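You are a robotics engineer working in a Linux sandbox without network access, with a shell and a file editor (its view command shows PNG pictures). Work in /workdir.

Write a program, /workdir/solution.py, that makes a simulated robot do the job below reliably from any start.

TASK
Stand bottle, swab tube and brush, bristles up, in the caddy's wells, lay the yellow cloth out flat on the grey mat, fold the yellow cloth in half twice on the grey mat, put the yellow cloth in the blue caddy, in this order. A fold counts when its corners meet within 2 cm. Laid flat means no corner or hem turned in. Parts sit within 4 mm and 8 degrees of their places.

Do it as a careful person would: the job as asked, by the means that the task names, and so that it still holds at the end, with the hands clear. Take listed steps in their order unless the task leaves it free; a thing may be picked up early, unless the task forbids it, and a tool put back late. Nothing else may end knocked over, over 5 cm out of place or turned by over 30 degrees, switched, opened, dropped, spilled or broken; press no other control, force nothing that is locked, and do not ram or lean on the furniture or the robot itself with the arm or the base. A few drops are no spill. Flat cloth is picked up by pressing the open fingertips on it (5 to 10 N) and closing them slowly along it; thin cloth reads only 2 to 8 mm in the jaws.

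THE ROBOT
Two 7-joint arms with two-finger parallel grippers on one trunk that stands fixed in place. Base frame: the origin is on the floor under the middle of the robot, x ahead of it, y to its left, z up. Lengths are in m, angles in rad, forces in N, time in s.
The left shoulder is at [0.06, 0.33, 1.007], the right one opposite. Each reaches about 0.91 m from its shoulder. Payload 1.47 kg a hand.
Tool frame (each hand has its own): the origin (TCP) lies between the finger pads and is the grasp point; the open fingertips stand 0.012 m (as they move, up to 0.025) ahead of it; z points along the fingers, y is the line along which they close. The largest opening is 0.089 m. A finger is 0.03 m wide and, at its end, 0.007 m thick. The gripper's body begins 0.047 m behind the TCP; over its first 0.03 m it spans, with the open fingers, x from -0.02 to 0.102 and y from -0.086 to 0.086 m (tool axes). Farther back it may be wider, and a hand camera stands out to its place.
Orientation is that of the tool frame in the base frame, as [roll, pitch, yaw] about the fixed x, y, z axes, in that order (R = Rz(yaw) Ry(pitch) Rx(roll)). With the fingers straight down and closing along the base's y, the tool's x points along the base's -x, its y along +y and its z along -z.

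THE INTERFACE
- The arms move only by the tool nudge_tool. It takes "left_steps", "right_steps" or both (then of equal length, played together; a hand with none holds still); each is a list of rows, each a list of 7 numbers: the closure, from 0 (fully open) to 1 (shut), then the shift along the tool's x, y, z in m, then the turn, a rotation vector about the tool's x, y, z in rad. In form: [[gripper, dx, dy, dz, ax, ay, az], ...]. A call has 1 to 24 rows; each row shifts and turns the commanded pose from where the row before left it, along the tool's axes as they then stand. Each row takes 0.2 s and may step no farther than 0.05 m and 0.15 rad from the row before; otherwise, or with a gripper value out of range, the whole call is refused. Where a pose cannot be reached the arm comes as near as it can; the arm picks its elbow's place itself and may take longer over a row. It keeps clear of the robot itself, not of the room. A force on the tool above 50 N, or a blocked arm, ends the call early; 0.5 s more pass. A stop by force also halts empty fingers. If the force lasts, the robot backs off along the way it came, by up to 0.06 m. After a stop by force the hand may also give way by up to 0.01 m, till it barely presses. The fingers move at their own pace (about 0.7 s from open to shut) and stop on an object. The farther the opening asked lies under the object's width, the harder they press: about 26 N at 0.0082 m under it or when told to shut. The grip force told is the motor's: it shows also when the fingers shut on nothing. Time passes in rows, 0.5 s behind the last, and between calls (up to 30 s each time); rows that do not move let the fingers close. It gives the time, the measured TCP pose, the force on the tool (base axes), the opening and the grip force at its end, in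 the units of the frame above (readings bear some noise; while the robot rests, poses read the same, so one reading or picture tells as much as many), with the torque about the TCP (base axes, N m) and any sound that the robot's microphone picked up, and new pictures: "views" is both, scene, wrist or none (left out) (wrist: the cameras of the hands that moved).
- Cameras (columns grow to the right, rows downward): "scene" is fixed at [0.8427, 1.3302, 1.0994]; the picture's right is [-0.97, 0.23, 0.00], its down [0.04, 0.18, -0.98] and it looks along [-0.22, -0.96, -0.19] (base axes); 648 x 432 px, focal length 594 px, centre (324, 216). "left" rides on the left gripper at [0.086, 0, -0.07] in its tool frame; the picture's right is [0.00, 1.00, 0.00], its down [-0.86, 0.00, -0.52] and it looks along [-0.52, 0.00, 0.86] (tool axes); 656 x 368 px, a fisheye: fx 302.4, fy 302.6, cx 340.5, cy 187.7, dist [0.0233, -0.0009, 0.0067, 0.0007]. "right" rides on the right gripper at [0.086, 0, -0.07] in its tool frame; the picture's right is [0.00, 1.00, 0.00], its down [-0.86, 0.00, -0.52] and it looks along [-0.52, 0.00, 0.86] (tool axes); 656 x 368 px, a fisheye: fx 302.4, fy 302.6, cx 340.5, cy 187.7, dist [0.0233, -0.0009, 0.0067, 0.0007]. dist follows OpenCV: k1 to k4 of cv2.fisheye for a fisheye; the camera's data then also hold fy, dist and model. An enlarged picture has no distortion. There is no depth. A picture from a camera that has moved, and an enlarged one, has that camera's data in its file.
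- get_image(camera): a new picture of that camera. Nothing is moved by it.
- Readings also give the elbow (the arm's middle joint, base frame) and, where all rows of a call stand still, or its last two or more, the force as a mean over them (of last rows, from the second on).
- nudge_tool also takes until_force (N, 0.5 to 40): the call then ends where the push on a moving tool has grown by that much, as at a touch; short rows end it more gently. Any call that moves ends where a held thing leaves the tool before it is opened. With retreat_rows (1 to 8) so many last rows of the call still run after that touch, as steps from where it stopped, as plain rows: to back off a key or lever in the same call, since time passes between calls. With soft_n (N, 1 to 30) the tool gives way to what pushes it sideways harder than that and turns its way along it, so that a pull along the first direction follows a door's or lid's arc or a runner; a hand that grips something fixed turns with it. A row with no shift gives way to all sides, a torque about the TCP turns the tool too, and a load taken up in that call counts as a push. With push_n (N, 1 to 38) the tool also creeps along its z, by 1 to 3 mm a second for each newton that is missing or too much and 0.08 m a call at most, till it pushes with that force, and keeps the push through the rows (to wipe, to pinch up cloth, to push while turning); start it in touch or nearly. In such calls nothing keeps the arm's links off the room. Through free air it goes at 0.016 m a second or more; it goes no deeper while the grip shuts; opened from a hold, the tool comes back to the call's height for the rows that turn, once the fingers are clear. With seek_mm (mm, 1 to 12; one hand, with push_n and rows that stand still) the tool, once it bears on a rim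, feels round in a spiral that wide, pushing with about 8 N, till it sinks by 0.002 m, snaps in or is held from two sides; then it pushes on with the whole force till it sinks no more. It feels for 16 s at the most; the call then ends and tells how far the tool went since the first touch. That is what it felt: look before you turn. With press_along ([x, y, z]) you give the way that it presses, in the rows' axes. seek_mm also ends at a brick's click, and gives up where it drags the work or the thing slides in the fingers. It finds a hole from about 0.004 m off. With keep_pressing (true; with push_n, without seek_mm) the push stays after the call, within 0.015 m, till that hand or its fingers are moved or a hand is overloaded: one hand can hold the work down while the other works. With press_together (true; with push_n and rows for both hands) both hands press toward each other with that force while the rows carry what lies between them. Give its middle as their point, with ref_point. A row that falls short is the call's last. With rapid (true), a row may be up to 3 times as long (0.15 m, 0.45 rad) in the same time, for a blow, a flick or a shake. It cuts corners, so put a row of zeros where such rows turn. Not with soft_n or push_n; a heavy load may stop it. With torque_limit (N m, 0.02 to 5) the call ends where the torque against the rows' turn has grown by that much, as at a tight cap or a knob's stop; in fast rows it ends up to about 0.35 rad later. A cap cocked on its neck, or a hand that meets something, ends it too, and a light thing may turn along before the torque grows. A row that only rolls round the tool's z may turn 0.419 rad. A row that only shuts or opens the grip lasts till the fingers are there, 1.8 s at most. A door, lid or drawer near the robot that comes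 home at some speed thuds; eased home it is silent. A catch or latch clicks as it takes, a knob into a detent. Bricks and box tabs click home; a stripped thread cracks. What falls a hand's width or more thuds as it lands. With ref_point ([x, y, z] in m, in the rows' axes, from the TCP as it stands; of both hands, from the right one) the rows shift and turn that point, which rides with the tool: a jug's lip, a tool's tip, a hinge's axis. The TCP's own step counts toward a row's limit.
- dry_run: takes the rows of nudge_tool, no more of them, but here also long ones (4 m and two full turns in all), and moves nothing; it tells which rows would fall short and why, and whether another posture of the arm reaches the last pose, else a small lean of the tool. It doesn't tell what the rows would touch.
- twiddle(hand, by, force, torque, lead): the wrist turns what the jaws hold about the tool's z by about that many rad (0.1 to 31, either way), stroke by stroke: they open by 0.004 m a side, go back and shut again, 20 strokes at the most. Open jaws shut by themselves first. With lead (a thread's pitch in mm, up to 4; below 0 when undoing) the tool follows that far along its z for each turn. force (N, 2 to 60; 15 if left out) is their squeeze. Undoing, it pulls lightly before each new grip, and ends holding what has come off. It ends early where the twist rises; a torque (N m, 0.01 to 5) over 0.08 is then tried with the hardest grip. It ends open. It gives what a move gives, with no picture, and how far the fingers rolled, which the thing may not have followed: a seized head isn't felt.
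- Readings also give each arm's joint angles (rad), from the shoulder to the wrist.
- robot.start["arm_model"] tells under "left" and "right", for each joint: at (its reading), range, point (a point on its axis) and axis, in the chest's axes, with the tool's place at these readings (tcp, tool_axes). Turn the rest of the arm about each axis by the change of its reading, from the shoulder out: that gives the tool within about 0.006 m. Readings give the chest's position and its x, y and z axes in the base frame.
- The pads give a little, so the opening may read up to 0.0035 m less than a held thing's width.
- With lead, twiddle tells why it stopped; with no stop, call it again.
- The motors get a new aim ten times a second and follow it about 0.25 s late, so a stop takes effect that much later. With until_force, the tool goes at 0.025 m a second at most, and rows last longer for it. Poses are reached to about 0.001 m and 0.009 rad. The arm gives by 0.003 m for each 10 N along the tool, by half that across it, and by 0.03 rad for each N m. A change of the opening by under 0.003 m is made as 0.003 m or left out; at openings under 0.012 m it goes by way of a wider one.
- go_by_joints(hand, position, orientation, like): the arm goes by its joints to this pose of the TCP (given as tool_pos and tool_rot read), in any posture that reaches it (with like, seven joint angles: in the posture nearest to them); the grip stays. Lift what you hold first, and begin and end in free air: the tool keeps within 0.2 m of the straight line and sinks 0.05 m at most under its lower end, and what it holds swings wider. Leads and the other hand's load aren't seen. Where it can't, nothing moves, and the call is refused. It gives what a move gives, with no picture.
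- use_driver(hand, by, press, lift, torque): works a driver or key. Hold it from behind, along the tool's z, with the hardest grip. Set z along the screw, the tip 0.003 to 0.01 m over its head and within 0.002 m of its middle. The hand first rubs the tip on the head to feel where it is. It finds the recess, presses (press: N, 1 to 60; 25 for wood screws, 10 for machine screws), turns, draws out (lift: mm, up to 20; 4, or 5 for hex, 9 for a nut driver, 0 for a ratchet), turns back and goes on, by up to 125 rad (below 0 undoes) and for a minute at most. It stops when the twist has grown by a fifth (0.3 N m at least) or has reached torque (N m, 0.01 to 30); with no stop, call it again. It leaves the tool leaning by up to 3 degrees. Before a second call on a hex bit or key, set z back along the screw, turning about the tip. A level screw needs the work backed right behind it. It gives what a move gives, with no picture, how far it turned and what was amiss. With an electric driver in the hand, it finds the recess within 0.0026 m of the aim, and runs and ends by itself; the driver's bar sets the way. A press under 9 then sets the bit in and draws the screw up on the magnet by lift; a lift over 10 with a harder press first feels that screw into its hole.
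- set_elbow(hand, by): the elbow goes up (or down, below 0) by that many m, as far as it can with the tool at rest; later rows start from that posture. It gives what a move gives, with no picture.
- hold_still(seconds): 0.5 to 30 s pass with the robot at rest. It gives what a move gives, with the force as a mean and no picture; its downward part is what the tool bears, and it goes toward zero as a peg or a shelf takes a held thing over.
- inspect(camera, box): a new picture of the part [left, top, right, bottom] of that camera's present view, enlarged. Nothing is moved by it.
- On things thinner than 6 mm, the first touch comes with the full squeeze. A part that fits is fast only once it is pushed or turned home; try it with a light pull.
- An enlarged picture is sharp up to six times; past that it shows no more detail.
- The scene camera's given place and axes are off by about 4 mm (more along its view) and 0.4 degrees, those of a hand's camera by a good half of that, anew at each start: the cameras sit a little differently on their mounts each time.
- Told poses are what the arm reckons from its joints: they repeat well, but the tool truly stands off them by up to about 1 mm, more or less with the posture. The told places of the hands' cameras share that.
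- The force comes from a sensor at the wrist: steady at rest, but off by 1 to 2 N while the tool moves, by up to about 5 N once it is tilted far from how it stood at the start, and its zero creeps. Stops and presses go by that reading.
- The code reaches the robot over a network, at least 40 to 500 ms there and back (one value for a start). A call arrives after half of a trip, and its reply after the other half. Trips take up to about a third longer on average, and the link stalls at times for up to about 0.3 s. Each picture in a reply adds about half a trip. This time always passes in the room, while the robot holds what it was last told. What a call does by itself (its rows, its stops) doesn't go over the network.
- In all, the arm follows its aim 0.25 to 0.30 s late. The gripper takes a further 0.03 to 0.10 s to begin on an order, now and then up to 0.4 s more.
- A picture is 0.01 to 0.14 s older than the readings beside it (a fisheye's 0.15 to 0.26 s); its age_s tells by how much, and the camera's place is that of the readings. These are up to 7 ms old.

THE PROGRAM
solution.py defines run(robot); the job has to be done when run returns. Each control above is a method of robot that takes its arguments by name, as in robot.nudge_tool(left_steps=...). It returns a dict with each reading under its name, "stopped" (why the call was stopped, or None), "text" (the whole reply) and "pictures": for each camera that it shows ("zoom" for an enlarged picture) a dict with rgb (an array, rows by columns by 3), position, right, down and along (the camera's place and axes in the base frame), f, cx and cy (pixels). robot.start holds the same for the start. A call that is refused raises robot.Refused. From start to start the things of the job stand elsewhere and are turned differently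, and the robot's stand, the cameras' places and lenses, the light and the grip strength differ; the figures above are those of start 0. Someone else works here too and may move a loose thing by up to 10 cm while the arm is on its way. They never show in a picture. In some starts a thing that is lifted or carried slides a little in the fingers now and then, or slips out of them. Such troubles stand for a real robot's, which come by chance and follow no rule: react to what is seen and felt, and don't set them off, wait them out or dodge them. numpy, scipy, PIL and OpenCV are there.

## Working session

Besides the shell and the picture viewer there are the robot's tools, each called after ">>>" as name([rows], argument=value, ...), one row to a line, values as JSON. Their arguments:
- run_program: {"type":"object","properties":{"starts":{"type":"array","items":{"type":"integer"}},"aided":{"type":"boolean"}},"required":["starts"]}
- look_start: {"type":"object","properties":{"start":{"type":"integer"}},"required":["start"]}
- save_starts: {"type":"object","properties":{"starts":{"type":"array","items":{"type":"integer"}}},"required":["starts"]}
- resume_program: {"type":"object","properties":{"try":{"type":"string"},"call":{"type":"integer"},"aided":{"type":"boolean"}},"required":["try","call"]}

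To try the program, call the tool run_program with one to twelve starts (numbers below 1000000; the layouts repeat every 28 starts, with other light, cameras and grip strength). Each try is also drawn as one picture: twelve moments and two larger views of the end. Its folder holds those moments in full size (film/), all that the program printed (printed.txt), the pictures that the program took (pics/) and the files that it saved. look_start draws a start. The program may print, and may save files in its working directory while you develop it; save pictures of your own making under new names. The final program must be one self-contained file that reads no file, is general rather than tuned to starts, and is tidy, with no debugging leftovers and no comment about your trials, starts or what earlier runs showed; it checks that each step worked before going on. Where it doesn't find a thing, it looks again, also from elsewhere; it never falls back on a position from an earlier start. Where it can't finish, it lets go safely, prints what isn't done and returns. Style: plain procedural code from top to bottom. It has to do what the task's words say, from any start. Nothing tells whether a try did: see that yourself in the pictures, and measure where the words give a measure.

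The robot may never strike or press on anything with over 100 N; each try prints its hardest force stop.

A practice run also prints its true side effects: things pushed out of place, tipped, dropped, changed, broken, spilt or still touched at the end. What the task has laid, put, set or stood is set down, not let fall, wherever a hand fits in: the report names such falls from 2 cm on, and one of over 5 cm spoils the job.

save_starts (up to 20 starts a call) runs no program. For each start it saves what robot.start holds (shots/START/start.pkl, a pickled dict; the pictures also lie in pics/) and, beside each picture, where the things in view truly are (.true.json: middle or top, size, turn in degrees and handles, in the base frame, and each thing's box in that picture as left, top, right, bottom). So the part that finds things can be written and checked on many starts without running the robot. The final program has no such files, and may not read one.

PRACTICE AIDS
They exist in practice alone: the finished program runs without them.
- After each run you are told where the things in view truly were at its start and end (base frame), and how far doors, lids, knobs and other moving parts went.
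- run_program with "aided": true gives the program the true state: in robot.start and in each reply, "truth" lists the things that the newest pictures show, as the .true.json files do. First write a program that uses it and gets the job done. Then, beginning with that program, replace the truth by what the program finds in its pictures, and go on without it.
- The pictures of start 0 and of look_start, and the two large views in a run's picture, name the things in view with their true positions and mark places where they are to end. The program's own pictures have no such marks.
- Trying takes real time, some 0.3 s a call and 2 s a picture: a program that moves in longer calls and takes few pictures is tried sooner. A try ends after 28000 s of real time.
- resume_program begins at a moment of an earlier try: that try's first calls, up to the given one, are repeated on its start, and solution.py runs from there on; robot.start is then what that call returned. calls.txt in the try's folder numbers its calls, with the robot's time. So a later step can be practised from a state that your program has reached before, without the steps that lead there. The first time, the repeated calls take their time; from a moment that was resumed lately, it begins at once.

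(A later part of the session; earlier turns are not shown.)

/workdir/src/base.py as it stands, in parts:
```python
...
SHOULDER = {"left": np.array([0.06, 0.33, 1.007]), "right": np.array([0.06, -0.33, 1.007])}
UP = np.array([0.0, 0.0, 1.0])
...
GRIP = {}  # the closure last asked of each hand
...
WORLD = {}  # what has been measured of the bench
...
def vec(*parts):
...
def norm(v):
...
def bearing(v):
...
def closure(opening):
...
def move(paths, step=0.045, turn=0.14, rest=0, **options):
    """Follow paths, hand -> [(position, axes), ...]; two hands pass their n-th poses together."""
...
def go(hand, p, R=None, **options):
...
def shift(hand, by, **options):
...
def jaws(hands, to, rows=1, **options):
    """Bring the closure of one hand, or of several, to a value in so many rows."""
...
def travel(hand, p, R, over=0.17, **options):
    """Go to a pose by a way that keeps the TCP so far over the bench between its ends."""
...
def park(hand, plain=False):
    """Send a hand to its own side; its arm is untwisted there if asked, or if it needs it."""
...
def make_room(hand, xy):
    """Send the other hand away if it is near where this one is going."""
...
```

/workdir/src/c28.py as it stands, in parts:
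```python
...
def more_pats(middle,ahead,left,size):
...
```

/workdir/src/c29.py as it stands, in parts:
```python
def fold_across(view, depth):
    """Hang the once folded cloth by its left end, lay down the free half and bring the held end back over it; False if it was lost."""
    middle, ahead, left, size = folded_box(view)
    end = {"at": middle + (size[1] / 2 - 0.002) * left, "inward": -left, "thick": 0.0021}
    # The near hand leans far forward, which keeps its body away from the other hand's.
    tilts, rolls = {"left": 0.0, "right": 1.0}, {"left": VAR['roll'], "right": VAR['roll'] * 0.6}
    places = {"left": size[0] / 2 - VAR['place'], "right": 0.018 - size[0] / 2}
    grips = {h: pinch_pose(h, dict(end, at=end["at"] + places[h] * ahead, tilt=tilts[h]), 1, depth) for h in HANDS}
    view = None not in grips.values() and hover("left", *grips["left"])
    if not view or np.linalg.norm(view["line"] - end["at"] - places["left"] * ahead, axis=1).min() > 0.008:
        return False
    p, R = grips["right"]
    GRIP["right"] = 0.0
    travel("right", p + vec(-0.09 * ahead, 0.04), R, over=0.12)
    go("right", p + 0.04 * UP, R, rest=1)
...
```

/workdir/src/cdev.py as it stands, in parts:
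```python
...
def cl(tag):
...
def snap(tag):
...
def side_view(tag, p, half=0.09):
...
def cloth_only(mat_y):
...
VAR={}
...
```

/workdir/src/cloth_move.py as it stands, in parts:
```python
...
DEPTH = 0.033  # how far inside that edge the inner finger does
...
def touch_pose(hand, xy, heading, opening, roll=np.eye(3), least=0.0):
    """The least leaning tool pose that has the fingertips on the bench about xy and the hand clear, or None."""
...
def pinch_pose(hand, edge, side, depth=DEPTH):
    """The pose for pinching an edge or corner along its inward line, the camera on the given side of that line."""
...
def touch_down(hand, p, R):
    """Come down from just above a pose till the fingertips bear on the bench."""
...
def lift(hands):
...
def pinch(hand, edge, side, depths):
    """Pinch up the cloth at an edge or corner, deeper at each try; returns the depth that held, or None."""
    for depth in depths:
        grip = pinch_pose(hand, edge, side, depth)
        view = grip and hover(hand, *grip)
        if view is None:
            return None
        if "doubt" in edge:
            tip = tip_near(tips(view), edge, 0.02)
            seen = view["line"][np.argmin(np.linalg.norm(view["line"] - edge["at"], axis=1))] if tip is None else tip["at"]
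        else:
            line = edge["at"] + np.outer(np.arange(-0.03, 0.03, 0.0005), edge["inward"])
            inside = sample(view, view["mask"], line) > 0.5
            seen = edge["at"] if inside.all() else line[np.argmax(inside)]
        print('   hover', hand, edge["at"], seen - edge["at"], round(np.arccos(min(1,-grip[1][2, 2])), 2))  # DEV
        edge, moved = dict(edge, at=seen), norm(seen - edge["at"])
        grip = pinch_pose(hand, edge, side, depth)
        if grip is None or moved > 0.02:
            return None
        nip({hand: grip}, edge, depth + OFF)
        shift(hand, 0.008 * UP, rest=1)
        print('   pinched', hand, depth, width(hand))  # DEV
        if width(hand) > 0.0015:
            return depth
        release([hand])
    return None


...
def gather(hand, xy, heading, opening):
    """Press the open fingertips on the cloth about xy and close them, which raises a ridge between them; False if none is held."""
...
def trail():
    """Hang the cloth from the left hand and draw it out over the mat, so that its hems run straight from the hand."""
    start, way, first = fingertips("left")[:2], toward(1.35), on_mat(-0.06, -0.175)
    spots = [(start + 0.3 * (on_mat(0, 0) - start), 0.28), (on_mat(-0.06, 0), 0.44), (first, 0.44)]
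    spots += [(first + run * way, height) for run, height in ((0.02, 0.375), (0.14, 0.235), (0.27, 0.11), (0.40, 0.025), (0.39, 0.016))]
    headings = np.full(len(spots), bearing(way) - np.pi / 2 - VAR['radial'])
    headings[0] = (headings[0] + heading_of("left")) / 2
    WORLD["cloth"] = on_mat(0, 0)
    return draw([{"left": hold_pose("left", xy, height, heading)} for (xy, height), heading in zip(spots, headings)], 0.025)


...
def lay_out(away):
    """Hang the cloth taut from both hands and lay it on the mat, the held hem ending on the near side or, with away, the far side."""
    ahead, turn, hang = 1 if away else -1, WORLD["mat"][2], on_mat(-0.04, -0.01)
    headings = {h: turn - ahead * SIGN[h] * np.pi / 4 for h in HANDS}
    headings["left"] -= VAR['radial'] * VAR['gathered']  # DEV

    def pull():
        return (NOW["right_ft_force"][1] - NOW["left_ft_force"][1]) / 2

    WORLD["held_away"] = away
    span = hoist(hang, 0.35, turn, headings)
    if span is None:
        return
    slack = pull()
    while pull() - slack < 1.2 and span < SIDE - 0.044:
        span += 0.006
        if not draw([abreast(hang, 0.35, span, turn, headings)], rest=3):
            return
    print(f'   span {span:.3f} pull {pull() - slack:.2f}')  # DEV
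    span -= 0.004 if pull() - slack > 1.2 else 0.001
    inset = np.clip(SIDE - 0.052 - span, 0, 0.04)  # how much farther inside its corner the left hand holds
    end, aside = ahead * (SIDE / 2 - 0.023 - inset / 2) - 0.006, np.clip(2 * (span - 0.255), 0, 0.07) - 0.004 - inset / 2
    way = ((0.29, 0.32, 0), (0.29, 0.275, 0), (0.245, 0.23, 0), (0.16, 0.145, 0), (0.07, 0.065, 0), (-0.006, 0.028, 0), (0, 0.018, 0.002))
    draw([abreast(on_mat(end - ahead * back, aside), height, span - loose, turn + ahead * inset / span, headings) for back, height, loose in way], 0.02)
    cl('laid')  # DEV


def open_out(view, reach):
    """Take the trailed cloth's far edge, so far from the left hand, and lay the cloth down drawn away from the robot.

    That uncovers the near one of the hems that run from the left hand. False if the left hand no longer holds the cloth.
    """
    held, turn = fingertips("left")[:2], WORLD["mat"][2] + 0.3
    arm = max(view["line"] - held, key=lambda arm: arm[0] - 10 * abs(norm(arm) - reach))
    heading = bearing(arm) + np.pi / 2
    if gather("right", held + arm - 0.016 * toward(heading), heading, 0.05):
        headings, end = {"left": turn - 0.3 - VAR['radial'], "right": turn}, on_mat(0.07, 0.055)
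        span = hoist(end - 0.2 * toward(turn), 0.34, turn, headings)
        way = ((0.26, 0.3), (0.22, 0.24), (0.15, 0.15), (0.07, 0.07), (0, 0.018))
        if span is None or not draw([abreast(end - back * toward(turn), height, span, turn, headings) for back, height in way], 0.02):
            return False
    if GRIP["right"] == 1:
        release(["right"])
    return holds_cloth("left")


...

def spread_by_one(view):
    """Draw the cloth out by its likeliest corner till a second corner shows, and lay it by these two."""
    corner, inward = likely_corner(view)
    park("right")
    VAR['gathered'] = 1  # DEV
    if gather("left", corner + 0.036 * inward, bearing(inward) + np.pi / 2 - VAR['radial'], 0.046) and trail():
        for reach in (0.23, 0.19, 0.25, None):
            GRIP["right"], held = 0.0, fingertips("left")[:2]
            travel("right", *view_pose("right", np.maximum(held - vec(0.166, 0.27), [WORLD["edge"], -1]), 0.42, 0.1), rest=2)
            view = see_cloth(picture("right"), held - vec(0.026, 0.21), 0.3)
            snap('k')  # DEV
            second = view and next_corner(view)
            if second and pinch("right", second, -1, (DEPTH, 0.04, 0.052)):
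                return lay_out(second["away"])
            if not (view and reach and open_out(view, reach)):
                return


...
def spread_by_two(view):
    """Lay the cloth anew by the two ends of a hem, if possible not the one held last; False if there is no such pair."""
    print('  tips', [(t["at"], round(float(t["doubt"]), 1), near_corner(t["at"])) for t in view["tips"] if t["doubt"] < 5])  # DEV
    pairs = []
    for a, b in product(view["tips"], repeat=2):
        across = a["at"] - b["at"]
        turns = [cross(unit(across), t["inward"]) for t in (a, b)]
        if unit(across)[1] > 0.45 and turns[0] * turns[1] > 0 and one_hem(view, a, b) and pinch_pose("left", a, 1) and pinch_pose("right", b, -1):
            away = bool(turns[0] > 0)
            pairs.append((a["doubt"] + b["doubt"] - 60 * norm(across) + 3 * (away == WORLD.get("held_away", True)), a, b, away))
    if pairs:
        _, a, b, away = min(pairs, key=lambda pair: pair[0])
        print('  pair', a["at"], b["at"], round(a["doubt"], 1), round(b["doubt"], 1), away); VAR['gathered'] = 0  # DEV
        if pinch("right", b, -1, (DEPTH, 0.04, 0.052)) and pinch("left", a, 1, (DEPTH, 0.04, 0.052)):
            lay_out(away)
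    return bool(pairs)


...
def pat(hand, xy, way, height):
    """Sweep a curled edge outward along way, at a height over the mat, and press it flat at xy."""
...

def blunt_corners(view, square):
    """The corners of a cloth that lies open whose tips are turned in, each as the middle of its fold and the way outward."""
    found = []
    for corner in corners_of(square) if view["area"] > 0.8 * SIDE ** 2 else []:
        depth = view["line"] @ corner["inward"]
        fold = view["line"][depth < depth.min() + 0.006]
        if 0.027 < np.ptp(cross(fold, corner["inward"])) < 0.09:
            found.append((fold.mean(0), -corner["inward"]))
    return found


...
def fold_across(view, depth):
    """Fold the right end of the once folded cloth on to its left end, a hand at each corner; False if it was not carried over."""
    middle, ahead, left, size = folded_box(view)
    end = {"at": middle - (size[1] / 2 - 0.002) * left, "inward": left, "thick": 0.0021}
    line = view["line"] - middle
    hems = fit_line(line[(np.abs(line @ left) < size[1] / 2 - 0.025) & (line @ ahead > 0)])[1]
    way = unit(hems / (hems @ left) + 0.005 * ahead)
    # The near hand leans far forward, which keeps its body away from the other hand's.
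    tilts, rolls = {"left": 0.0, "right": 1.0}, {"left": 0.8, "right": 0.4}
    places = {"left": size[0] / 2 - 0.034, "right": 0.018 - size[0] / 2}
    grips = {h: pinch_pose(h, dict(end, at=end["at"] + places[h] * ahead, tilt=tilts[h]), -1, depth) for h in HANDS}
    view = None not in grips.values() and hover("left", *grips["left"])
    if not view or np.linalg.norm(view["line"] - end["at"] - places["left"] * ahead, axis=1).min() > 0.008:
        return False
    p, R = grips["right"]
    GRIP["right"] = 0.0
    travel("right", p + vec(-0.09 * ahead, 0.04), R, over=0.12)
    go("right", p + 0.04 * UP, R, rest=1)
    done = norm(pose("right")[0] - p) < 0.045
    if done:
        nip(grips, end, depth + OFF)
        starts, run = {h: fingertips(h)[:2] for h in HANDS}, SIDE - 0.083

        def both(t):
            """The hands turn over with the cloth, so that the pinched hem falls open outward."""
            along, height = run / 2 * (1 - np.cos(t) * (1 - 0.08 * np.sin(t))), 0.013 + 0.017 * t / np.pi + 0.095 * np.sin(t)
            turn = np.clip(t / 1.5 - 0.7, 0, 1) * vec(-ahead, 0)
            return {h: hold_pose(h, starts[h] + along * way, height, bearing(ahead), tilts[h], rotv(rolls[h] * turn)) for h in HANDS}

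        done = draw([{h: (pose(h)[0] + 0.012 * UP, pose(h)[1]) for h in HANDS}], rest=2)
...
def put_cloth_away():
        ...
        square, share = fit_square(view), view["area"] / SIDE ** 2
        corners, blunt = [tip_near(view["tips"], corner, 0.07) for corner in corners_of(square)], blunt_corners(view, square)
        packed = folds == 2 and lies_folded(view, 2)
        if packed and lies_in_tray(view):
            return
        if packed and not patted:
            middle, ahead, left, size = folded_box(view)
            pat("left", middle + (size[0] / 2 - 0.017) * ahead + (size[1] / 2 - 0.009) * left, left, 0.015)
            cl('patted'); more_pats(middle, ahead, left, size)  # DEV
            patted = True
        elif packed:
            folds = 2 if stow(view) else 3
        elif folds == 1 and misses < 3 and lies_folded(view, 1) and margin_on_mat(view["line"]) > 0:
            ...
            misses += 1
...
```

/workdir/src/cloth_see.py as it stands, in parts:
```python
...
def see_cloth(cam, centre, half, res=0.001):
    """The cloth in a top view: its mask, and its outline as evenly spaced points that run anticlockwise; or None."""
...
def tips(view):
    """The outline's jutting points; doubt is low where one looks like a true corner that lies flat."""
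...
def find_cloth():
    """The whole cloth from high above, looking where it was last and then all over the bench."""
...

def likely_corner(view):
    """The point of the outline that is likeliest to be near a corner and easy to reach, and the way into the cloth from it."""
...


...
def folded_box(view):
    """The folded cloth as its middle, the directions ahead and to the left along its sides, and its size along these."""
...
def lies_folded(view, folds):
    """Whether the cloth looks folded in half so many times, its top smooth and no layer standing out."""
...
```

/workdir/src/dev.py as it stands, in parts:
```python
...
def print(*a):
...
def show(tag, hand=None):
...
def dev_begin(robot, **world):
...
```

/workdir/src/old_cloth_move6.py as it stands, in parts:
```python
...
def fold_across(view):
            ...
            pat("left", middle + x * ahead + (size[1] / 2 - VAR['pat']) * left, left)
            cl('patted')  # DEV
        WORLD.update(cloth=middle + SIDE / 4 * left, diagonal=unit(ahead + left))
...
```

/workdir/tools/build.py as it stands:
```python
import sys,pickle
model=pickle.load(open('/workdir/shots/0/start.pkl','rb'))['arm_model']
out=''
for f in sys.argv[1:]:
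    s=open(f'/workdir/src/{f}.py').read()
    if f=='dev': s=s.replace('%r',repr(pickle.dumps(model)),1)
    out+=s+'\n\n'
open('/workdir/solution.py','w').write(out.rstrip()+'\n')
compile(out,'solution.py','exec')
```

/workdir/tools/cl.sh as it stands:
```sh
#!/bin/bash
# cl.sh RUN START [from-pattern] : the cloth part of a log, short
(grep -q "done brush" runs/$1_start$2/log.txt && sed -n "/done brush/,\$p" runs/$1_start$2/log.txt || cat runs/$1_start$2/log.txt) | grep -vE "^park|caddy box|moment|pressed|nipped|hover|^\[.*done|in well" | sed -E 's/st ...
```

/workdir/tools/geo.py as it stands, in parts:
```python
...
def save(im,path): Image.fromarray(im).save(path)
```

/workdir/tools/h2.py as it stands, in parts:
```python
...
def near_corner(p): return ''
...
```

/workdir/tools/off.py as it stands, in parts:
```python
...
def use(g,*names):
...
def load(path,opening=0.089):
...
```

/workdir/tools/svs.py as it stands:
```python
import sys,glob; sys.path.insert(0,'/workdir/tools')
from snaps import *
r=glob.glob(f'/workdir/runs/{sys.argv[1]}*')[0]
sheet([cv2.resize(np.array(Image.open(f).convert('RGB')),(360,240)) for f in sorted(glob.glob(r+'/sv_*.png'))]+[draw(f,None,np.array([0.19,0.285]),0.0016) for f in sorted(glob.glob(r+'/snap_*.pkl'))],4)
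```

View /workdir/out/t.jpg

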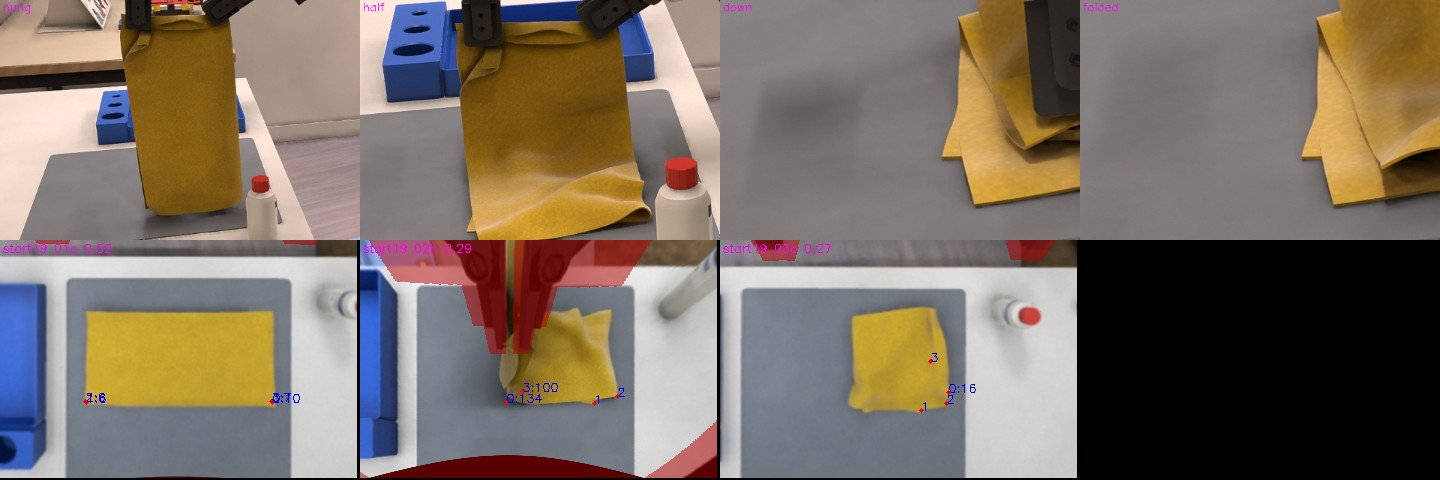

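```bash
cd /workdir; grep -n "VAR.update\|VAR\[" src/c[0-9]*.py | grep -v c29 | cut -c1-210 | head -30; for r in 059 071; do for d in runs/${r}_start*; do echo "$(basename $d) $(bash tools/cl.sh $r ${d##*start} 170 | grep -E '@raised|raised l|@folded|@patted' | sed -E 's/ l p=[^]]*\]//; s/r p=[^]]*\]//; s/\{.*//; s/^\[[0-9.]*\] raised//' | tr '\n' ' ' | cut -c1-330)"; done; done | grep raised
```

```text
src/c11.py:8:    VAR.update(h=(0.004,0.018,0.03)[k%3], d=(0.074,0.1)[k//3%2], end=(0.1,0.0)[k//6]); print(VAR)
src/c12.py:36:    VAR.update(h=0.018,d=0.068,t2=0.0021,t4=0.004,gap=0.016,F=7,depth=0.033,depth4=0.04,short=0.008,roll=0.8,high=0.03)
src/c13.py:2:    if NOW['time']>VAR['limit']: raise Trouble('dev limit')
src/c13.py:9:    VAR.update(h=0.018,limit=260,F=7,gap=0.012,t2=(0.0024,0.0014)[k%2],depth=0.033,d=(0.074,0.06)[k//2%2],t4=0.0046,depth4=(0.022,0.03,0.04)[k%3],
src/c13.py:24:        view,square,corners=state(); VAR['limit']+=40
src/c13.py:26:        view,square,corners=state(); VAR['limit']+=100
src/c14.py:31:    VAR.update(h=0.018,d=0.042,t2=0.0021,t4=0.004,gap=0.016,F=7,depth=0.033,depth4=0.04,short=0.019,roll=0.8,high=0.03)
src/c15.py:33:    VAR.update(h=0.018,d=0.068,t2=0.0021,t4=0.004,gap=0.016,F=7,depth=0.033,depth4=0.04,short=0.019,roll=0.8,high=0.03)
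src/c16.py:7:    end, depth = middle - (size[1] / 2 - 0.002) * left, VAR['depth']
src/c16.py:8:    edges = {"left": {"at": end + (size[0] / 2 - VAR['dfar']) * ahead, "inward": left, "thick": VAR['t2']},
src/c16.py:9:             "right": {"at": end - (size[0] / 2 - VAR['dnear']) * ahead, "inward": left, "thick": VAR['t2'], "tilt": VAR['tilt']}}
src/c16.py:21:    start, run, steps = {h: fingertips(h)[:2] for h in HANDS}, SIDE - 2 * depth - VAR['short'], []
src/c16.py:25:            roll = rotv(-VAR['roll'][h] * np.clip(t / 1.5 - 0.7, 0, 1) * vec(ahead, 0))
src/c16.py:26:            xy, height = start[h] + run / 2 * (1 - np.cos(t) * (1 - 0.08 * np.sin(t))) * left, 0.013 + (VAR['high'] - 0.013) * t / np.pi + 0.095 * np.sin(t)
src/c16.py:44:    VAR.update(t2=0.0021,gap=0.016,F=7,depth=0.033,short=0.019,roll={'left':0.8,'right':0.4},high=0.03,dfar=0.034,dnear=0.018,tilt=1.0)
src/c17.py:8:    VAR.update(short=0.024,pat=0.012,ruffle=0.2)
src/c21.py:8:    VAR.update(short=0.012,ruffle=0.2,glide=0.0,open=0.036,up=0.03)
src/c22.py:4:    VAR.update(short=0.006,ruffle=0.075,glide=0.0,open=0.036,up=0.03,tucked=1,limit=NOW['time']+420)
src/c22.py:13:    if NOW['time']>VAR['limit']: raise Trouble('dev limit')
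src/c25.py:3:    cloth_only(0); VAR.update(limit=170,short=0.007)
src/c27.py:3:    cloth_only(0); VAR.update(limit=170,short=0.007,cycles=0,twos=0)
src/c27.py:14:    VAR['cycles']+=1
src/c27.py:15:    if VAR['cycles']>1: raise Trouble('dev limit')
src/c27.py:19:    VAR['twos']+=1
src/c27.py:23:    if VAR['twos']: raise Trouble('second TWO')
src/c28.py:3:    cloth_only(0); VAR.update(limit=240,radial=np.pi/2*(n in (3,6,13,17,21,23)),gathered=0); print(n,VAR)
src/c28.py:16:    if NOW['time']>VAR['limit']: raise Trouble('dev limit')
071_start12  @raised [[708,-31,13],[704,-50,3],[700,231,3],[715,222,3]]   w=.002|  w=.002  @raised [[701,-15,8],[703,-14,6],[700,231,3],[716,221,3]]   w=.007|  w=.005  @folded [[713,245,20],[721,214,25],[700,231,3],[718,221,5]]  
071_start14  @raised [[716,223,12],[707,-29,21],[703,-29,3],[709,226,3]]   w=.003|  w=.003  @folded [[716,224,7],[713,228,7],[704,208,26],[709,226,3]]   @patted [[716,224,6],[713,231,5],[708,218,13],[709,226,3]]  
071_start16  @raised [[719,271,7],[707,14,26],[700,10,21],[716,269,3]]   w=.010|  w=.002  @folded [[720,269,8],[675,212,12],[668,130,18],[717,267,3]]  
071_start17  @raised [[721,226,11],[716,-28,15],[713,-26,6],[717,227,5]]   w=.004|  w=.004  @folded [[721,226,9],[712,214,24],[712,208,25],[718,227,3]]   @patted [[721,226,8],[713,225,22],[712,221,20],[719,227,3]]  
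071_start18  @raised [[711,225,18],[707,-32,12],[706,-31,8],[711,221,7]]   w=.004|  w=.002  @folded [[713,225,8],[711,216,24],[707,208,25],[711,222,3]]   @patted [[713,225,7],[711,229,16],[708,218,21],[711,222,3]]  
071_start20  @raised [[719,221,8],[703,-29,15],[709,-29,4],[710,225,3]]   w=.004|  w=.006  @folded [[719,221,9],[696,209,26],[709,203,25],[711,225,3]]   @patted [[720,221,8],[704,225,21],[711,216,19],[712,226,3]]  
071_start22  @raised [[708,232,8],[710,-24,20],[706,-25,3],[709,233,7]]   w=.005|  w=.004  @folded [[708,230,8],[708,215,28],[711,203,28],[709,231,7]]   @patted [[709,230,8],[711,231,17],[713,219,19],[710,231,7]]  
```

```bash
cd /workdir; python3 - <<'EOF'
s=open('src/cloth_move.py').read()
s=s.replace('places = {"left": size[0] / 2 - 0.034,','places = {"left": size[0] / 2 - VAR[\'place\'],')
s=s.replace('''def blunt_corners(view, square):''','''def uncurl(hand, xy, way):
    """Sweep a curled-up hem flat along way till a finger stands on it at xy, and bend its crease back between the fingers."""
    opening = VAR['uo']
    grip = touch_pose(hand, xy - (opening + 0.007) / 2 * way, bearing(way) - np.pi / 2, opening)
    if grip is not None:
        p, R = grip
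        make_room(hand, p)
        GRIP[hand] = closure(opening)
        travel(hand, p + vec(-0.04 * way, 0.04), R)
        move({hand: [(p + vec(-0.04 * way, 0.016), R), (p + vec(-0.012 * way, 0.016), R), (p + 0.018 * UP, R)]}, step=0.006)
        go(hand, p - 0.004 * UP, R, step=0.004, until_force=4)
        cl('  under')  # DEV
        jaws(hand, closure(opening - VAR['uc']), rows=4, push_n=5)
        cl('  bent'); show('bent', hand)  # DEV
        jaws(hand, closure(opening), rows=4, push_n=5)
        lift([hand])


def blunt_corners(view, square):''')
open('src/cloth_move.py','w').write(s)
EOF
cat > src/c30.py <<'EOF'
def run(robot):
    dev_begin(robot); t0=_tm.time(); VAR.update(place=0.055,uo=0.034,uc=0.01)
    cloth_only(0.08); WORLD.update(heap=np.zeros((0,4)), cloth=vec(0.65,0.08))
    view=find_cloth(); snap('o'); lies_folded(view,1)
    fold_across(view,0.044)
    c=vec(0.72,0.22,0.755); side_view('folded',c+[-0.05,0,0],0.11)
    view=find_cloth(); snap('o'); lies_folded(view,2)
    middle, ahead, left, size = folded_box(view)
    pat("left", middle + (size[0] / 2 - 0.017) * ahead + (size[1] / 2 - 0.009) * left, left, 0.015); side_view('patted',c+[-0.05,0,0],0.11)
    for d in (0.02,0.05):
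        uncurl("left", middle + (size[0] / 2 - d) * ahead + (size[1] / 2 - 0.009) * left, left); side_view('uncurled',c+[-0.05,0,0],0.11)
    view=find_cloth(); snap('o'); lies_folded(view,2)
    print('real',_tm.time()-t0)
EOF
python3 tools/build.py base bench items cloth_see cloth_move dev cdev c30
```

```text
(no output)
```

>>> resume_program(try="044_start19", call=112, aided=true)

```text
start 19: the program ran to its end; ended at 335 s after 49 calls; force stops 0; side effects: none; picture: runs/081_start19/film.png
truly, at the start (base frame, m): flux cleaner bottle middle [0.567, 0.319, 0.79], turned -39.0 degrees; swab tube middle [0.614, 0.52, 0.784], turned -151.0 degrees; flux brush middle [0.562, 0.501, 0.747], turned 175.0 degrees; yellow cloth middle [0.752, 0.379, 0.758], its own corners [[0.773, 0.412, 0.741], [0.834, 0.347, 0.742], [0.796, 0.315, 0.759], [0.623, 0.445, 0.741]], 31% lying open; grey mat top [0.71, 0.08, 0.742], turned -90.0 degrees; blue caddy top [0.647, -0.24, 0.744], turned -90.0 degrees; blue caddy middle [0.675, -0.24, 0.76], turned -90.0 degrees
truly, at the end (base frame, m): flux cleaner bottle middle [0.567, 0.319, 0.79], turned -40.0 degrees; swab tube middle [0.614, 0.52, 0.784], turned -151.0 degrees; flux brush middle [0.562, 0.501, 0.747], turned 175.0 degrees; yellow cloth middle [0.662, 0.173, 0.746], its own corners [[0.732, 0.229, 0.745], [0.73, 0.261, 0.744], [0.725, 0.246, 0.745], [0.731, 0.231, 0.744]], 29% lying open; grey mat top [0.71, 0.08, 0.742], turned -90.0 degrees; blue caddy top [0.647, -0.24, 0.744], turned -90.0 degrees
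```

```bash
cd /workdir; bash tools/cl.sh 081 19 200 | uniq; python3 tools/svs.py 081
```

```text
 @01o [[731,232,11],[730,-65,7],[728,-67,7],[729,230,8]] {03: 4, 12: 3}
 folded? 1 [.002 .006] 0.976 ruffle 0.018
 @raised [[732,226,8],[723,-31,22],[704,-41,16],[729,228,8]] {03: 4, 12: 22}
[262.7] raised l p=[ .683 -.023 0.773 ] w=.003| r p=[ 0.591 -.021 .777] w=.005
 @down [[732,226,8],[728,192,46],[707,183,47],[729,228,8]] {01: 51, 02: 63, 03: 4, 12: 23, 13: 52, 23: 63}
[269.1] down l p=[.687 .206 .787] w=.003| r p=[.595 .198 .795] w=.005
 @folded [[732,226,5],[729,256,9],[719,241,10],[730,228,5]] {01: 30, 02: 20, 03: 3, 12: 18, 13: 28, 23: 18}
 @02o [[732,226,5],[729,256,9],[719,241,10],[730,228,5]] {01: 30, 02: 20, 03: 3, 12: 18, 13: 28, 23: 18}
 folded? 2 [0.007 0.013] 0.958 ruffle 0.053
 @patted [[732,226,5],[730,258,4],[724,243,5],[730,228,4]] {01: 32, 02: 19, 03: 3, 12: 16, 13: 30, 23: 16}
 @ under [[732,226,4],[730,258,3],[726,242,10],[731,228,3]] {01: 32, 02: 18, 03: 2, 12: 18, 13: 30, 23: 16}
 @ bent [[732,228,4],[729,260,4],[726,236,10],[731,230,3]] {01: 32, 02: 12, 03: 2, 12: 25, 13: 30, 23: 10}
[312.1] bent l p=[.721 .224 .770] w=.024
 @uncurled [[732,227,5],[729,259,4],[724,243,5],[730,229,4]] {01: 32, 02: 18, 03: 3, 12: 17, 13: 30, 23: 15}
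 @ under [[732,227,6],[730,259,3],[725,243,5],[731,229,5]] {01: 32, 02: 17, 03: 2, 12: 17, 13: 30, 23: 15}
 @ bent [[733,229,6],[730,261,5],[725,245,7],[731,231,5]] {01: 32, 02: 18, 03: 3, 12: 17, 13: 30, 23: 15}
[324.6] bent l p=[.691 .225 .769] w=.023
 @uncurled [[732,229,5],[730,261,4],[725,246,5],[731,231,4]] {01: 32, 02: 18, 03: 2, 12: 16, 13: 30, 23: 16}
 @03o [[732,229,5],[730,261,4],[725,246,5],[731,231,4]] {01: 32, 02: 18, 03: 2, 12: 16, 13: 30, 23: 16}
 folded? 2 [.007 0.015 ] 0.968 ruffle 0.022
real 253.31658411026
```

View /workdir/out/t.jpg

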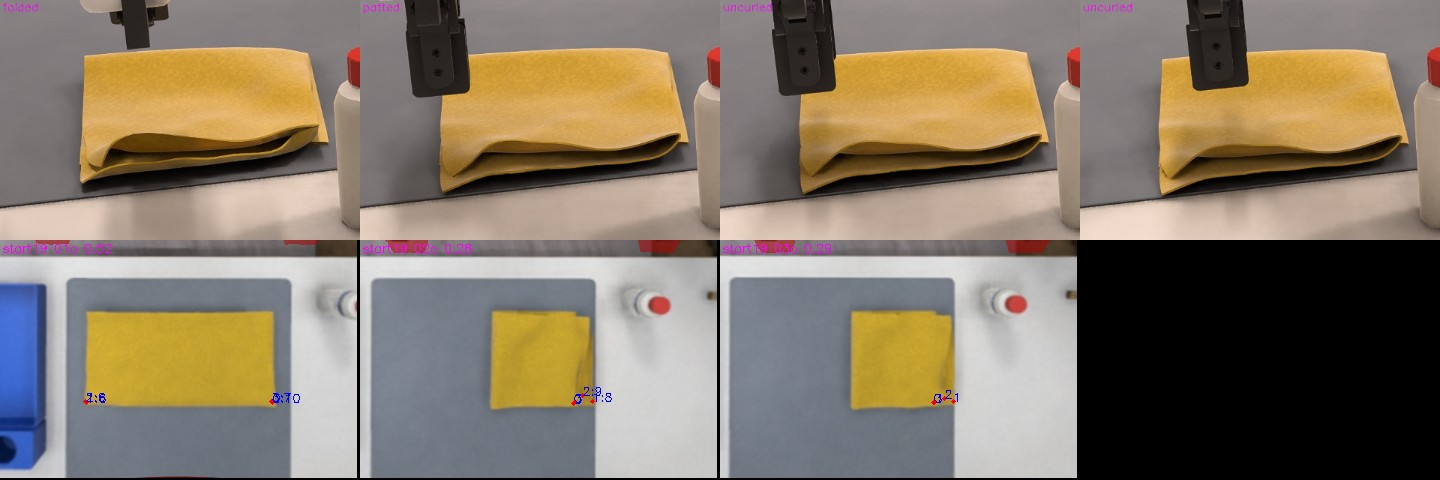

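```bash
cd /workdir; for n in 2 3 5 6 11 13 15 17 19 20 21 23; do echo "== $n: $(bash tools/cl.sh 079 $n 130 | sed '/ridge/,$d' | grep -E 'LOOK|pair|span|strokes|TROUBLE' | sed -E 's/LOOK folds 0 area/A/; s/pair \[[^]]*\] \[[^]]*\]/PAIR/; s/strokes.*/S/; s/ pull.*//' | tr '\n' '|' | cut -c1-300)"; done; cat tools/snaps.py | tail -12
```

```text
== 2: A 0.270 t=13| span 0.212|A 0.759 t=92|TROUBLE dev limit|
== 3: A 0.290 t=12| span 0.248|A 0.666 t=186|TROUBLE dev limit|
== 5: A 0.291 t=13| span 0.208|A 0.810 t=88|TROUBLE dev limit|
== 6: A 0.307 t=14| span 0.221|A 0.793 t=142|TROUBLE dev limit|
== 11: A 0.278 t=14| span 0.222|A 0.887 t=136| PAIR 2.1 1.3 True| span 0.248|A 0.969 t=210| S|A 0.988 t=232| S|A 0.987 t=258| S|A 0.993 t=284| S|A 1.001 t=306|
== 13: A 0.304 t=14| span 0.220|A 0.783 t=119|TROUBLE dev limit|
== 15: A 0.309 t=12| span 0.213|A 0.795 t=125|TROUBLE dev limit|
== 17: A 0.296 t=18| span 0.211|A 0.807 t=120|TROUBLE dev limit|
== 19: A 0.297 t=13| span 0.238|A 0.889 t=95|TROUBLE dev limit|
== 20: A 0.278 t=12| span 0.208|A 0.349 t=125|TROUBLE dev limit|
== 21: A 0.257 t=15| span 0.230|A 0.694 t=101|TROUBLE dev limit|
== 23: A 0.270 t=15| span 0.235|A 0.818 t=120| PAIR 1.6 1.0 True| span 0.232|A 0.971 t=189| S|A 0.972 t=213| S|A 0.983 t=237| S|A 0.981 t=264| S|A 0.982 t=288|
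use(globals(),'base','bench')
def draw(f,centre=None,half=0.22,res=0.0014):
    cam,t,hands=pickle.load(open(f,'rb'))[:3]
    v=top_view(cam,0.745,centre if centre is not None else t['centre'],half,res)
    im=u8(v)
    for k,c in enumerate(t['own_corners']):
        cv2.circle(im,px(v,c),2,(255,0,0),-1); cv2.putText(im,f"{k}"+(f":{(c[2]-0.741)*1000:.0f}" if c[2]>0.7465 else ''),px(v,c),0,0.4,(0,0,255),1)
    cv2.putText(im,f.split('/')[-2][4:]+' '+f.split('snap_')[-1][:-4]+f" {t['lies_open']}",(2,12),0,0.4,(255,0,255),1)
    return im
if __name__=='__main__':
    cols=int(sys.argv[1]); half=float(sys.argv[2]); res=float(sys.argv[3])
    sheet([draw(f,None,half,res) for f in sys.argv[4:]],cols)
```

```bash
cd /workdir; fs=""; for n in 2 3 5 6 11 13 15 17 19 20 21 23; do fs="$fs $(ls runs/079_start$n/snap_*o.pkl | sed -n 2p)"; done; python3 tools/snaps.py 6 0.19 0.0016 $fs; cp out/t.jpg out/t2.jpg; fs=""; for n in 2 3 5 6 11 12 13 14 15 16 19 21; do fs="$fs $(ls runs/0[57][91]_start$n/snap_01o.pkl | grep -E '059|071' | head -1)"; done; python3 tools/snaps.py 6 0.13 0.0011 $fs; python3 -c "
from PIL import Image
a,b=Image.open('out/t2.jpg'),Image.open('out/t.jpg')
c=Image.new('RGB',(max(a.width,b.width),a.height+b.height)); c.paste(a,(0,0)); c.paste(b,(0,a.height)); c.save('out/t.jpg',quality=88); print(c.size)"
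```

```text
(1428, 950)
```

View /workdir/out/t.jpg

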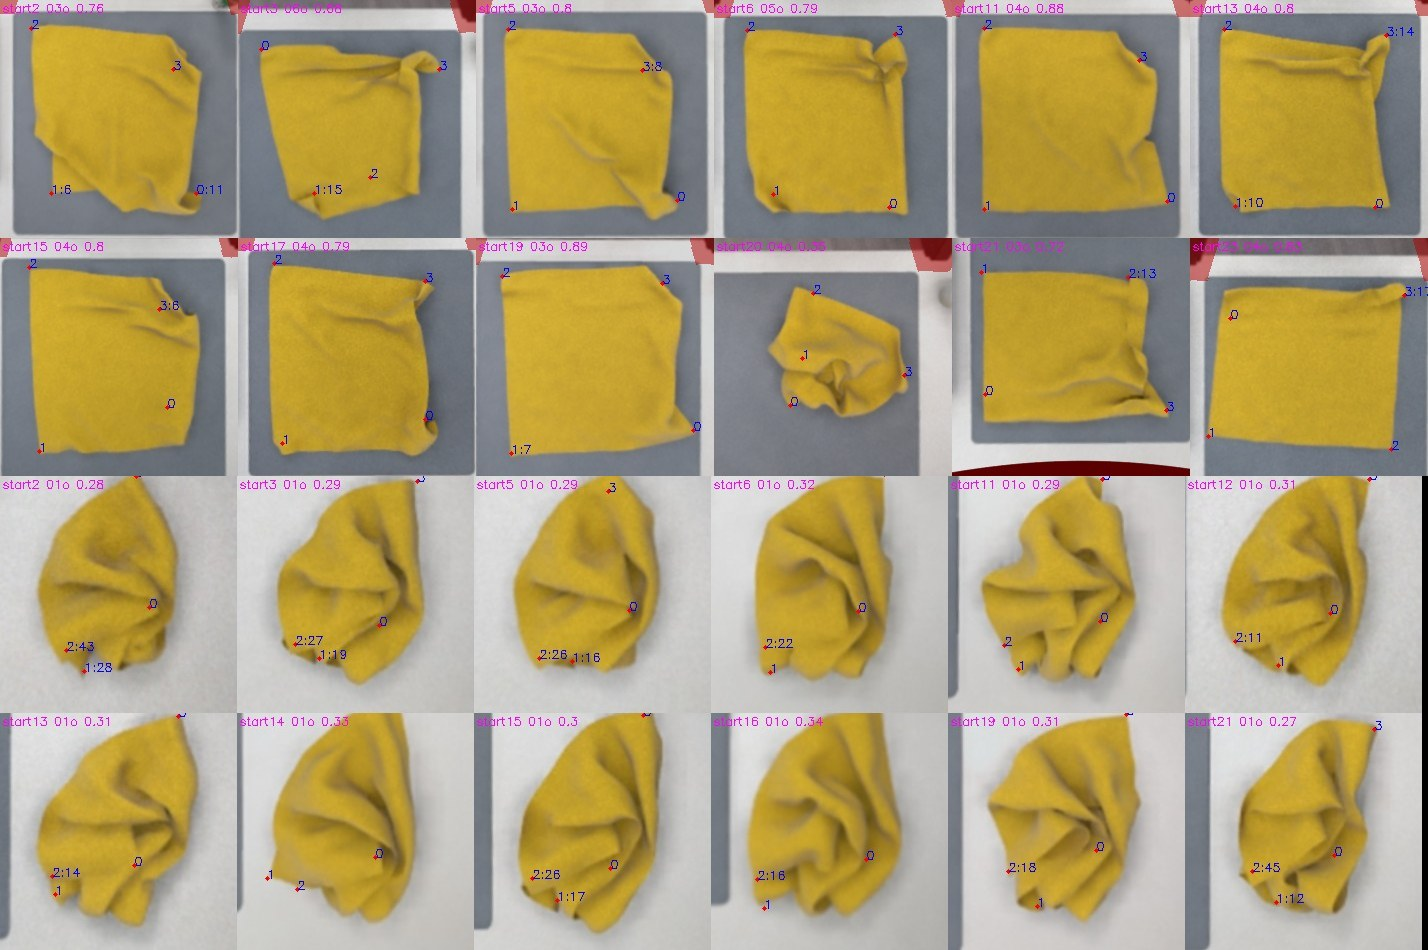

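```bash
cd /workdir; cat tools/first.py; cat > tools/first2.py <<'EOF'
import sys,glob; sys.path.insert(0,'/workdir/tools')
from snaps import *
use(globals(),'cloth_see')
WORLD.update(table=0.74,edge=0.495)
seen=set()
for f in sorted(glob.glob('/workdir/runs/0[57][91]_start*/snap_01o.pkl')+glob.glob('/workdir/runs/07[2-8]_start*/snap_01o.pkl')):
    n=int(f.split('start')[1].split('/')[0])
    cam,t,hands=pickle.load(open(f,'rb'))[:3]
    if n in seen or t['lies_open']>0.4: continue
    seen.add(n)
    v=see_cloth(cam,t['centre'][:2],0.34); v['tips']=tips(v)
    xy,inw=likely_corner(v); c=np.array(t['own_corners'][3])
    tp=min(v['tips'],key=lambda k:norm(k['at']-xy))
    print(n,np.round(xy,3),'in',round(bearing(inw),2),round(bearing(tp['inward']),2),'err',int(1000*norm(c[:2]-xy)),'z',int(1000*(c[2]-0.74)),'tip',int(1000*norm(tp['at']-xy)),int(1000*norm(tp['at']-c[:2])),np.round(tp['parts'],1))
EOF
python3 tools/first2.py | sort -n
```

```text
import sys,pickle,glob; sys.path.insert(0,'/workdir/tools')
from off import *
use(globals(),'base','bench','cloth_see')
WORLD.update(table=0.74,edge=0.495,mat=vec(0.71,0.08,0))
seen=set(); ims=[]
for f in sorted(glob.glob('runs/059_*/snap_01o.pkl')+glob.glob('runs/071_*/snap_01o.pkl')+glob.glob('runs/078_*/snap_01o.pkl')):
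    s=int(f.split('start')[1].split('/')[0])
    if s in seen: continue
    seen.add(s)
    cam,t,hands=pickle.load(open(f,'rb'))[:3]
    v=see_cloth(cam,t['centre'],0.34); v['tips']=tips(v)
    c=np.array(t['own_corners'])[3,:2]
    line=v['line']; jut=np.linalg.norm(line-v['middle'],axis=1)
    xy,inw=likely_corner(v)
    print(s,'off',np.round((xy-c)*1000), round(bearing(inw),2), [(round(1000*norm(k['at']-c)),round(float(k['doubt']),1)) for k in v['tips']])
    w=top_view(cam,0.745,c+vec(0.04,-0.02),0.09,0.0008); im=u8(w)
    cv2.circle(im,px(w,c),2,(255,0,0),-1); cv2.line(im,px(w,xy+0.013*inw),px(w,xy+0.059*inw),(0,0,255),1); cv2.putText(im,str(s),(2,12),0,0.4,(255,0,255),1); ims.append(im)
sheet(ims,6)
0 [0.676 0.515] in -0.96 -0.93 err 3 z 1 tip 3 1 [0.  0.6 0.6 1.8]
1 [0.647 0.538] in -0.82 -0.99 err 7 z 1 tip 7 7 [1.3 1.1 1.4 1.2]
2 [0.641 0.454] in -0.27 -0.26 err 1 z 1 tip 1 3 [0.1 0.  0.3 0.7]
3 [0.656 0.459] in -0.71 -0.7 err 7 z 1 tip 2 7 [0.4 0.1 0.7 1.1]
4 [0.63  0.417] in -0.44 -0.48 err 1 z 1 tip 1 2 [0.2 0.  0.8 2.4]
5 [0.632 0.428] in -0.22 -0.21 err 22 z 1 tip 2 23 [1.1 0.1 0.2 1. ]
6 [0.666 0.464] in -0.83 -0.84 err 6 z 1 tip 3 3 [0.1 0.4 0.8 1.7]
7 [0.652 0.469] in -0.7 -0.71 err 3 z 1 tip 2 1 [0.1 0.3 0.6 1.4]
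8 [0.608 0.51 ] in -0.61 -0.6 err 4 z 1 tip 2 3 [0.1 0.2 0.6 1.1]
9 [0.614 0.474] in -0.4 -0.41 err 2 z 1 tip 2 0 [0.5 0.3 1.  1.6]
10 [0.623 0.457] in -0.52 -0.64 err 11 z 1 tip 7 4 [0.2 0.9 0.8 2.3]
11 [0.644 0.399] in -0.12 -0.36 err 21 z 1 tip 19 3 [2.2 3.8 3.8 2.1]
12 [0.641 0.44 ] in -0.45 -1.04 err 25 z 1 tip 27 3 [0.1 0.4 1.2 2.3]
13 [0.647 0.446] in -0.51 -0.51 err 2 z 1 tip 2 1 [0.3 0.3 0.6 0.7]
14 [0.66  0.434] in -0.63 -0.62 err 4 z 1 tip 3 3 [0.  0.5 0.8 1.8]
15 [0.655 0.434] in -0.58 -0.56 err 7 z 1 tip 2 9 [0.4 0.2 0.5 1.2]
16 [0.673 0.475] in -0.69 -0.69 err 4 z 1 tip 3 3 [0.1 0.4 0.7 2.2]
17 [0.657 0.417] in -0.25 -0.49 err 21 z 1 tip 17 4 [2.6 1.3 3.1 1.6]
18 [0.653 0.416] in -0.05 0.17 err 23 z 1 tip 0 23 [4.4 1.1 1.7 1.8]
19 [0.627 0.444] in -0.67 -0.66 err 4 z 1 tip 2 2 [0.1 0.1 0.4 0.9]
20 [0.617 0.4  ] in -0.28 -0.34 err 19 z 1 tip 5 14 [0.6 1.7 2.2 0.8]
21 [0.639 0.445] in -0.95 -0.96 err 3 z 1 tip 2 5 [0.4 0.3 0.5 1.7]
22 [0.648 0.461] in -0.61 -0.56 err 4 z 1 tip 2 4 [0.5 0.3 1.2 1.1]
23 [0.647 0.462] in -0.58 -0.56 err 6 z 1 tip 0 6 [0.8 0.8 0.6 0.9]
```

```bash
cd /workdir; cp src/cloth_move.py src/old_cloth_move12.py; python3 - <<'EOF'
import re
s=open('src/cloth_move.py').read()
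s=re.sub(r'def uncurl\(.*?(?=def blunt_corners)','',s,flags=re.S)
s=s.replace("((0.02, 0.375), (0.14, 0.235), (0.27, 0.11), (0.40, 0.025), (0.39, 0.016))","((0.02, 0.385), (0.14, 0.24), (0.27, 0.11), (0.41, 0.02), (0.395, 0.012))")
s=s.replace(" - VAR['radial'])",")").replace(" - VAR['radial'], ",", ")
s=s.replace('''    headings["left"] -= VAR['radial'] * VAR['gathered']  # DEV\n''','')
s=s.replace("; VAR['gathered'] = 0  # DEV","  # DEV")
old=s[s.index('def spread_by_one'):s.index('        for reach in (0.23, 0.19')]
new='''def tease_out(tip, side):
    """Press on a tip and slide it outward, so that the cloth behind it lies low; returns the tip where it then is."""
    by = -min(0.07, tip["at"][0] - WORLD["edge"] - 0.05) * tip["inward"]
    grip = touch_pose("left", tip["at"] + 0.003 * tip["inward"], bearing(tip["inward"]) + side * np.pi / 2, 0.003)
    if grip is None or not pinch_pose("left", dict(tip, at=tip["at"] + by), side):
        return tip
    GRIP["left"] = closure(0.003)
    travel("left", grip[0] + 0.03 * UP, grip[1])
    touch_down("left", *grip)
    shift("left", vec(by, 0), step=0.006, push_n=4)
    lift(["left"])
    cl('teased'); print('   wanted', tip["at"] + by)  # DEV
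    return dict(tip, at=tip["at"] + by)


def take_first(view):
    """Get hold of the likeliest corner with the left hand, or failing that of the cloth where it juts out."""
    found = [(tip, side) for tip in view["tips"] for side in (1, -1) if pinch_pose("left", tip, side)]
    if found:
        tip, side = min(found, key=lambda pair: pair[0]["doubt"] + 25 * max(norm(pair[0]["at"] - SHOULDER["left"][:2]), 0.62))
        print('  first', tip["at"], round(tip["doubt"], 1), side, near_corner(tip["at"]))  # DEV
        if VAR['tease']:  # DEV
            return pinch("left", tease_out(tip, side), side, (DEPTH, 0.04))  # DEV
        return pinch("left", tip, side, (0.026, DEPTH, 0.04))
    xy, inward = jutting_part(view)
    return gather("left", xy + 0.05 * inward, bearing(inward) + np.pi / 2, 0.046)


def spread_by_one(view):
    """Draw the cloth out by its likeliest corner till a second corner shows, and lay it by these two."""
    park("right")
    if take_first(view) and trail():
'''
s=s.replace(old,new)
s=s.replace("SIDE - 0.083","SIDE - 2 * depth - 0.017")
s=s.replace("cl('patted'); more_pats(middle, ahead, left, size)  # DEV","cl('patted')  # DEV")
s=s.replace("""        print('   hover', hand, edge["at"],""","""        snap('p'); print('   hover', hand, edge["at"],""")
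open('src/cloth_move.py','w').write(s)
s=open('src/cloth_see.py').read()
s=s.replace('def likely_corner','def jutting_part')
open('src/cloth_see.py','w').write(s)
EOF
grep -n "VAR" src/cloth_move.py; sed -n '/^def open_out/,/^def next_corner/p' src/cloth_move.py | tail -12; grep -n "def find_wells_again" -A22 src/*.py | grep -v old | cut -d- -f3- | cut -c1-170; grep "flat?" runs/079_start11/log.txt runs/079_start23/log.txt | cut -d: -f2
```

```text
285:        if VAR['tease']:  # DEV
435:    places = {"left": size[0] / 2 - VAR['place'], "right": 0.018 - size[0] / 2}
    if gather("right", held + arm - 0.016 * toward(heading), heading, 0.05):
        headings, end = {"left": turn - 0.3, "right": turn}, on_mat(0.07, 0.055)
        span = hoist(end - 0.2 * toward(turn), 0.34, turn, headings)
        way = ((0.26, 0.3), (0.22, 0.24), (0.15, 0.15), (0.07, 0.07), (0, 0.018))
        if span is None or not draw([abreast(end - back * toward(turn), height, span, turn, headings) for back, height in way], 0.02):
            return False
    if GRIP["right"] == 1:
        release(["right"])
    return holds_cloth("left")


def next_corner(view):
src/bench.py:114:def find_wells_again(hand="right"):
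    """Place the wells anew by the caddy's outline, which shows also when they are filled."""
    middle, ahead = tray()
    for xy, height, heading in [(middle + 0.02 * ahead, 0.37, 0.0), *survey_poses(hand)]:
        view = top_view(look(hand, xy, height, heading), WORLD["table"] + 0.03, *BENCH, 0.0015)
        for patch in patches(view, opened(view, coloured(view, "blue"), 0.003), 0.02):
            middle, way, length, breadth = box_of(places(view, patch))
            print('caddy box', middle, way, length, breadth)  # DEV
            if abs(length - CADDY[0]) < 0.02 and abs(breadth - CADDY[1]) < 0.02:
                ahead = way * np.sign(way @ ahead)
                WORLD["wells"][:, :2] = middle + (TRAY_BACK - 0.028) * ahead + np.outer(WELL_AT - 0.0075, [-ahead[1], ahead[0]])
                return
    raise Trouble("the caddy was not found")


def fit_mat(cam):
    """Middle and turn of the grey mat, from the darker square on the white bench; None if it is not in view."""
    view = top_view(cam, WORLD["table"] + 0.002, *BENCH, 0.002)
    _, sat, val = cv2.split(cv2.cvtColor(view["rgb"], cv2.COLOR_RGB2HSV))
    shade = cv2.GaussianBlur(np.log(val + 0.03), (0, 0), 0.7)
    plain = view["seen"] & (sat < 0.25)
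    along = np.linspace(-0.46, 0.46, 24) * MAT

   flat? [0.2846 0.299  0.2801 0.2661] dent 0.0198 skew 0.0372 margin 0.0233 [1.9, 6.0, 2.3, 2.6]
   flat? [0.2936 0.2979 0.2832 0.2815] dent 0.0151 skew 0.0183 margin 0.0220 [1.7, 5.2, 2.5, 2.2]
   flat? [0.2933 0.2955 0.2841 0.2822] dent 0.0128 skew 0.0168 margin 0.0219 [1.4, 4.7, 2.1, 2.0]
   flat? [0.2937 0.2968 0.2914 0.2836] dent 0.0099 skew 0.0132 margin 0.0211 [1.6, 2.9, 1.3, 2.1]
   flat? [0.2948 0.2948 0.2927 0.2901] dent 0.0059 skew 0.0079 margin 0.0210 [1.6, 2.6, 1.3, 1.9]
   flat? [0.2886 0.2324 0.2942 0.2565] dent 0.0079 skew 0.0260 margin 0.0043 [3.4, 1.0, 1.6, 9.0]
   flat? [0.2884 0.2848 0.2948 0.2839] dent 0.0118 skew 0.0064 margin 0.0201 [1.4, 3.7, 3.7, 1.0]
   flat? [0.2911 0.2853 0.2891 0.2892] dent 0.0109 skew 0.0024 margin 0.0235 [1.3, 3.3, 1.7, 1.2]
   flat? [0.2904 0.2875 0.2979 0.292 ] dent 0.0097 skew 0.0001 margin 0.0199 [1.1, 2.7, 1.6, 1.4]
   flat? [0.291  0.2896 0.2958 0.2927] dent 0.0082 skew 0.0006 margin 0.0194 [1.3, 2.4, 1.3, 1.4]
   flat? [0.2921 0.2913 0.2938 0.2943] dent 0.0067 skew 0.0005 margin 0.0171 [1.5, 2.2, 1.3, 1.8]
```

```bash
cd /workdir; ls shots | sort -n | tr '\n' ' '
```

```text
0 1 2 3 4 5 6 7 8 9 10 11 12 13 14 15 16 17 18 19 20 21 22 23 24 25 26 27 28 29 30 31 32 37 42 47 50 60 65 70 78 88 93 98 
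```

>>> save_starts(starts=[33,41,43,49])

```text
shots/33: start.pkl, pics/000_scene.true.json, pics/000_right.true.json, pics/000_left.true.json
shots/41: start.pkl, pics/000_scene.true.json, pics/000_right.true.json, pics/000_left.true.json
shots/43: start.pkl, pics/000_scene.true.json, pics/000_right.true.json, pics/000_left.true.json
shots/49: start.pkl, pics/000_scene.true.json, pics/000_right.true.json, pics/000_left.true.json
```

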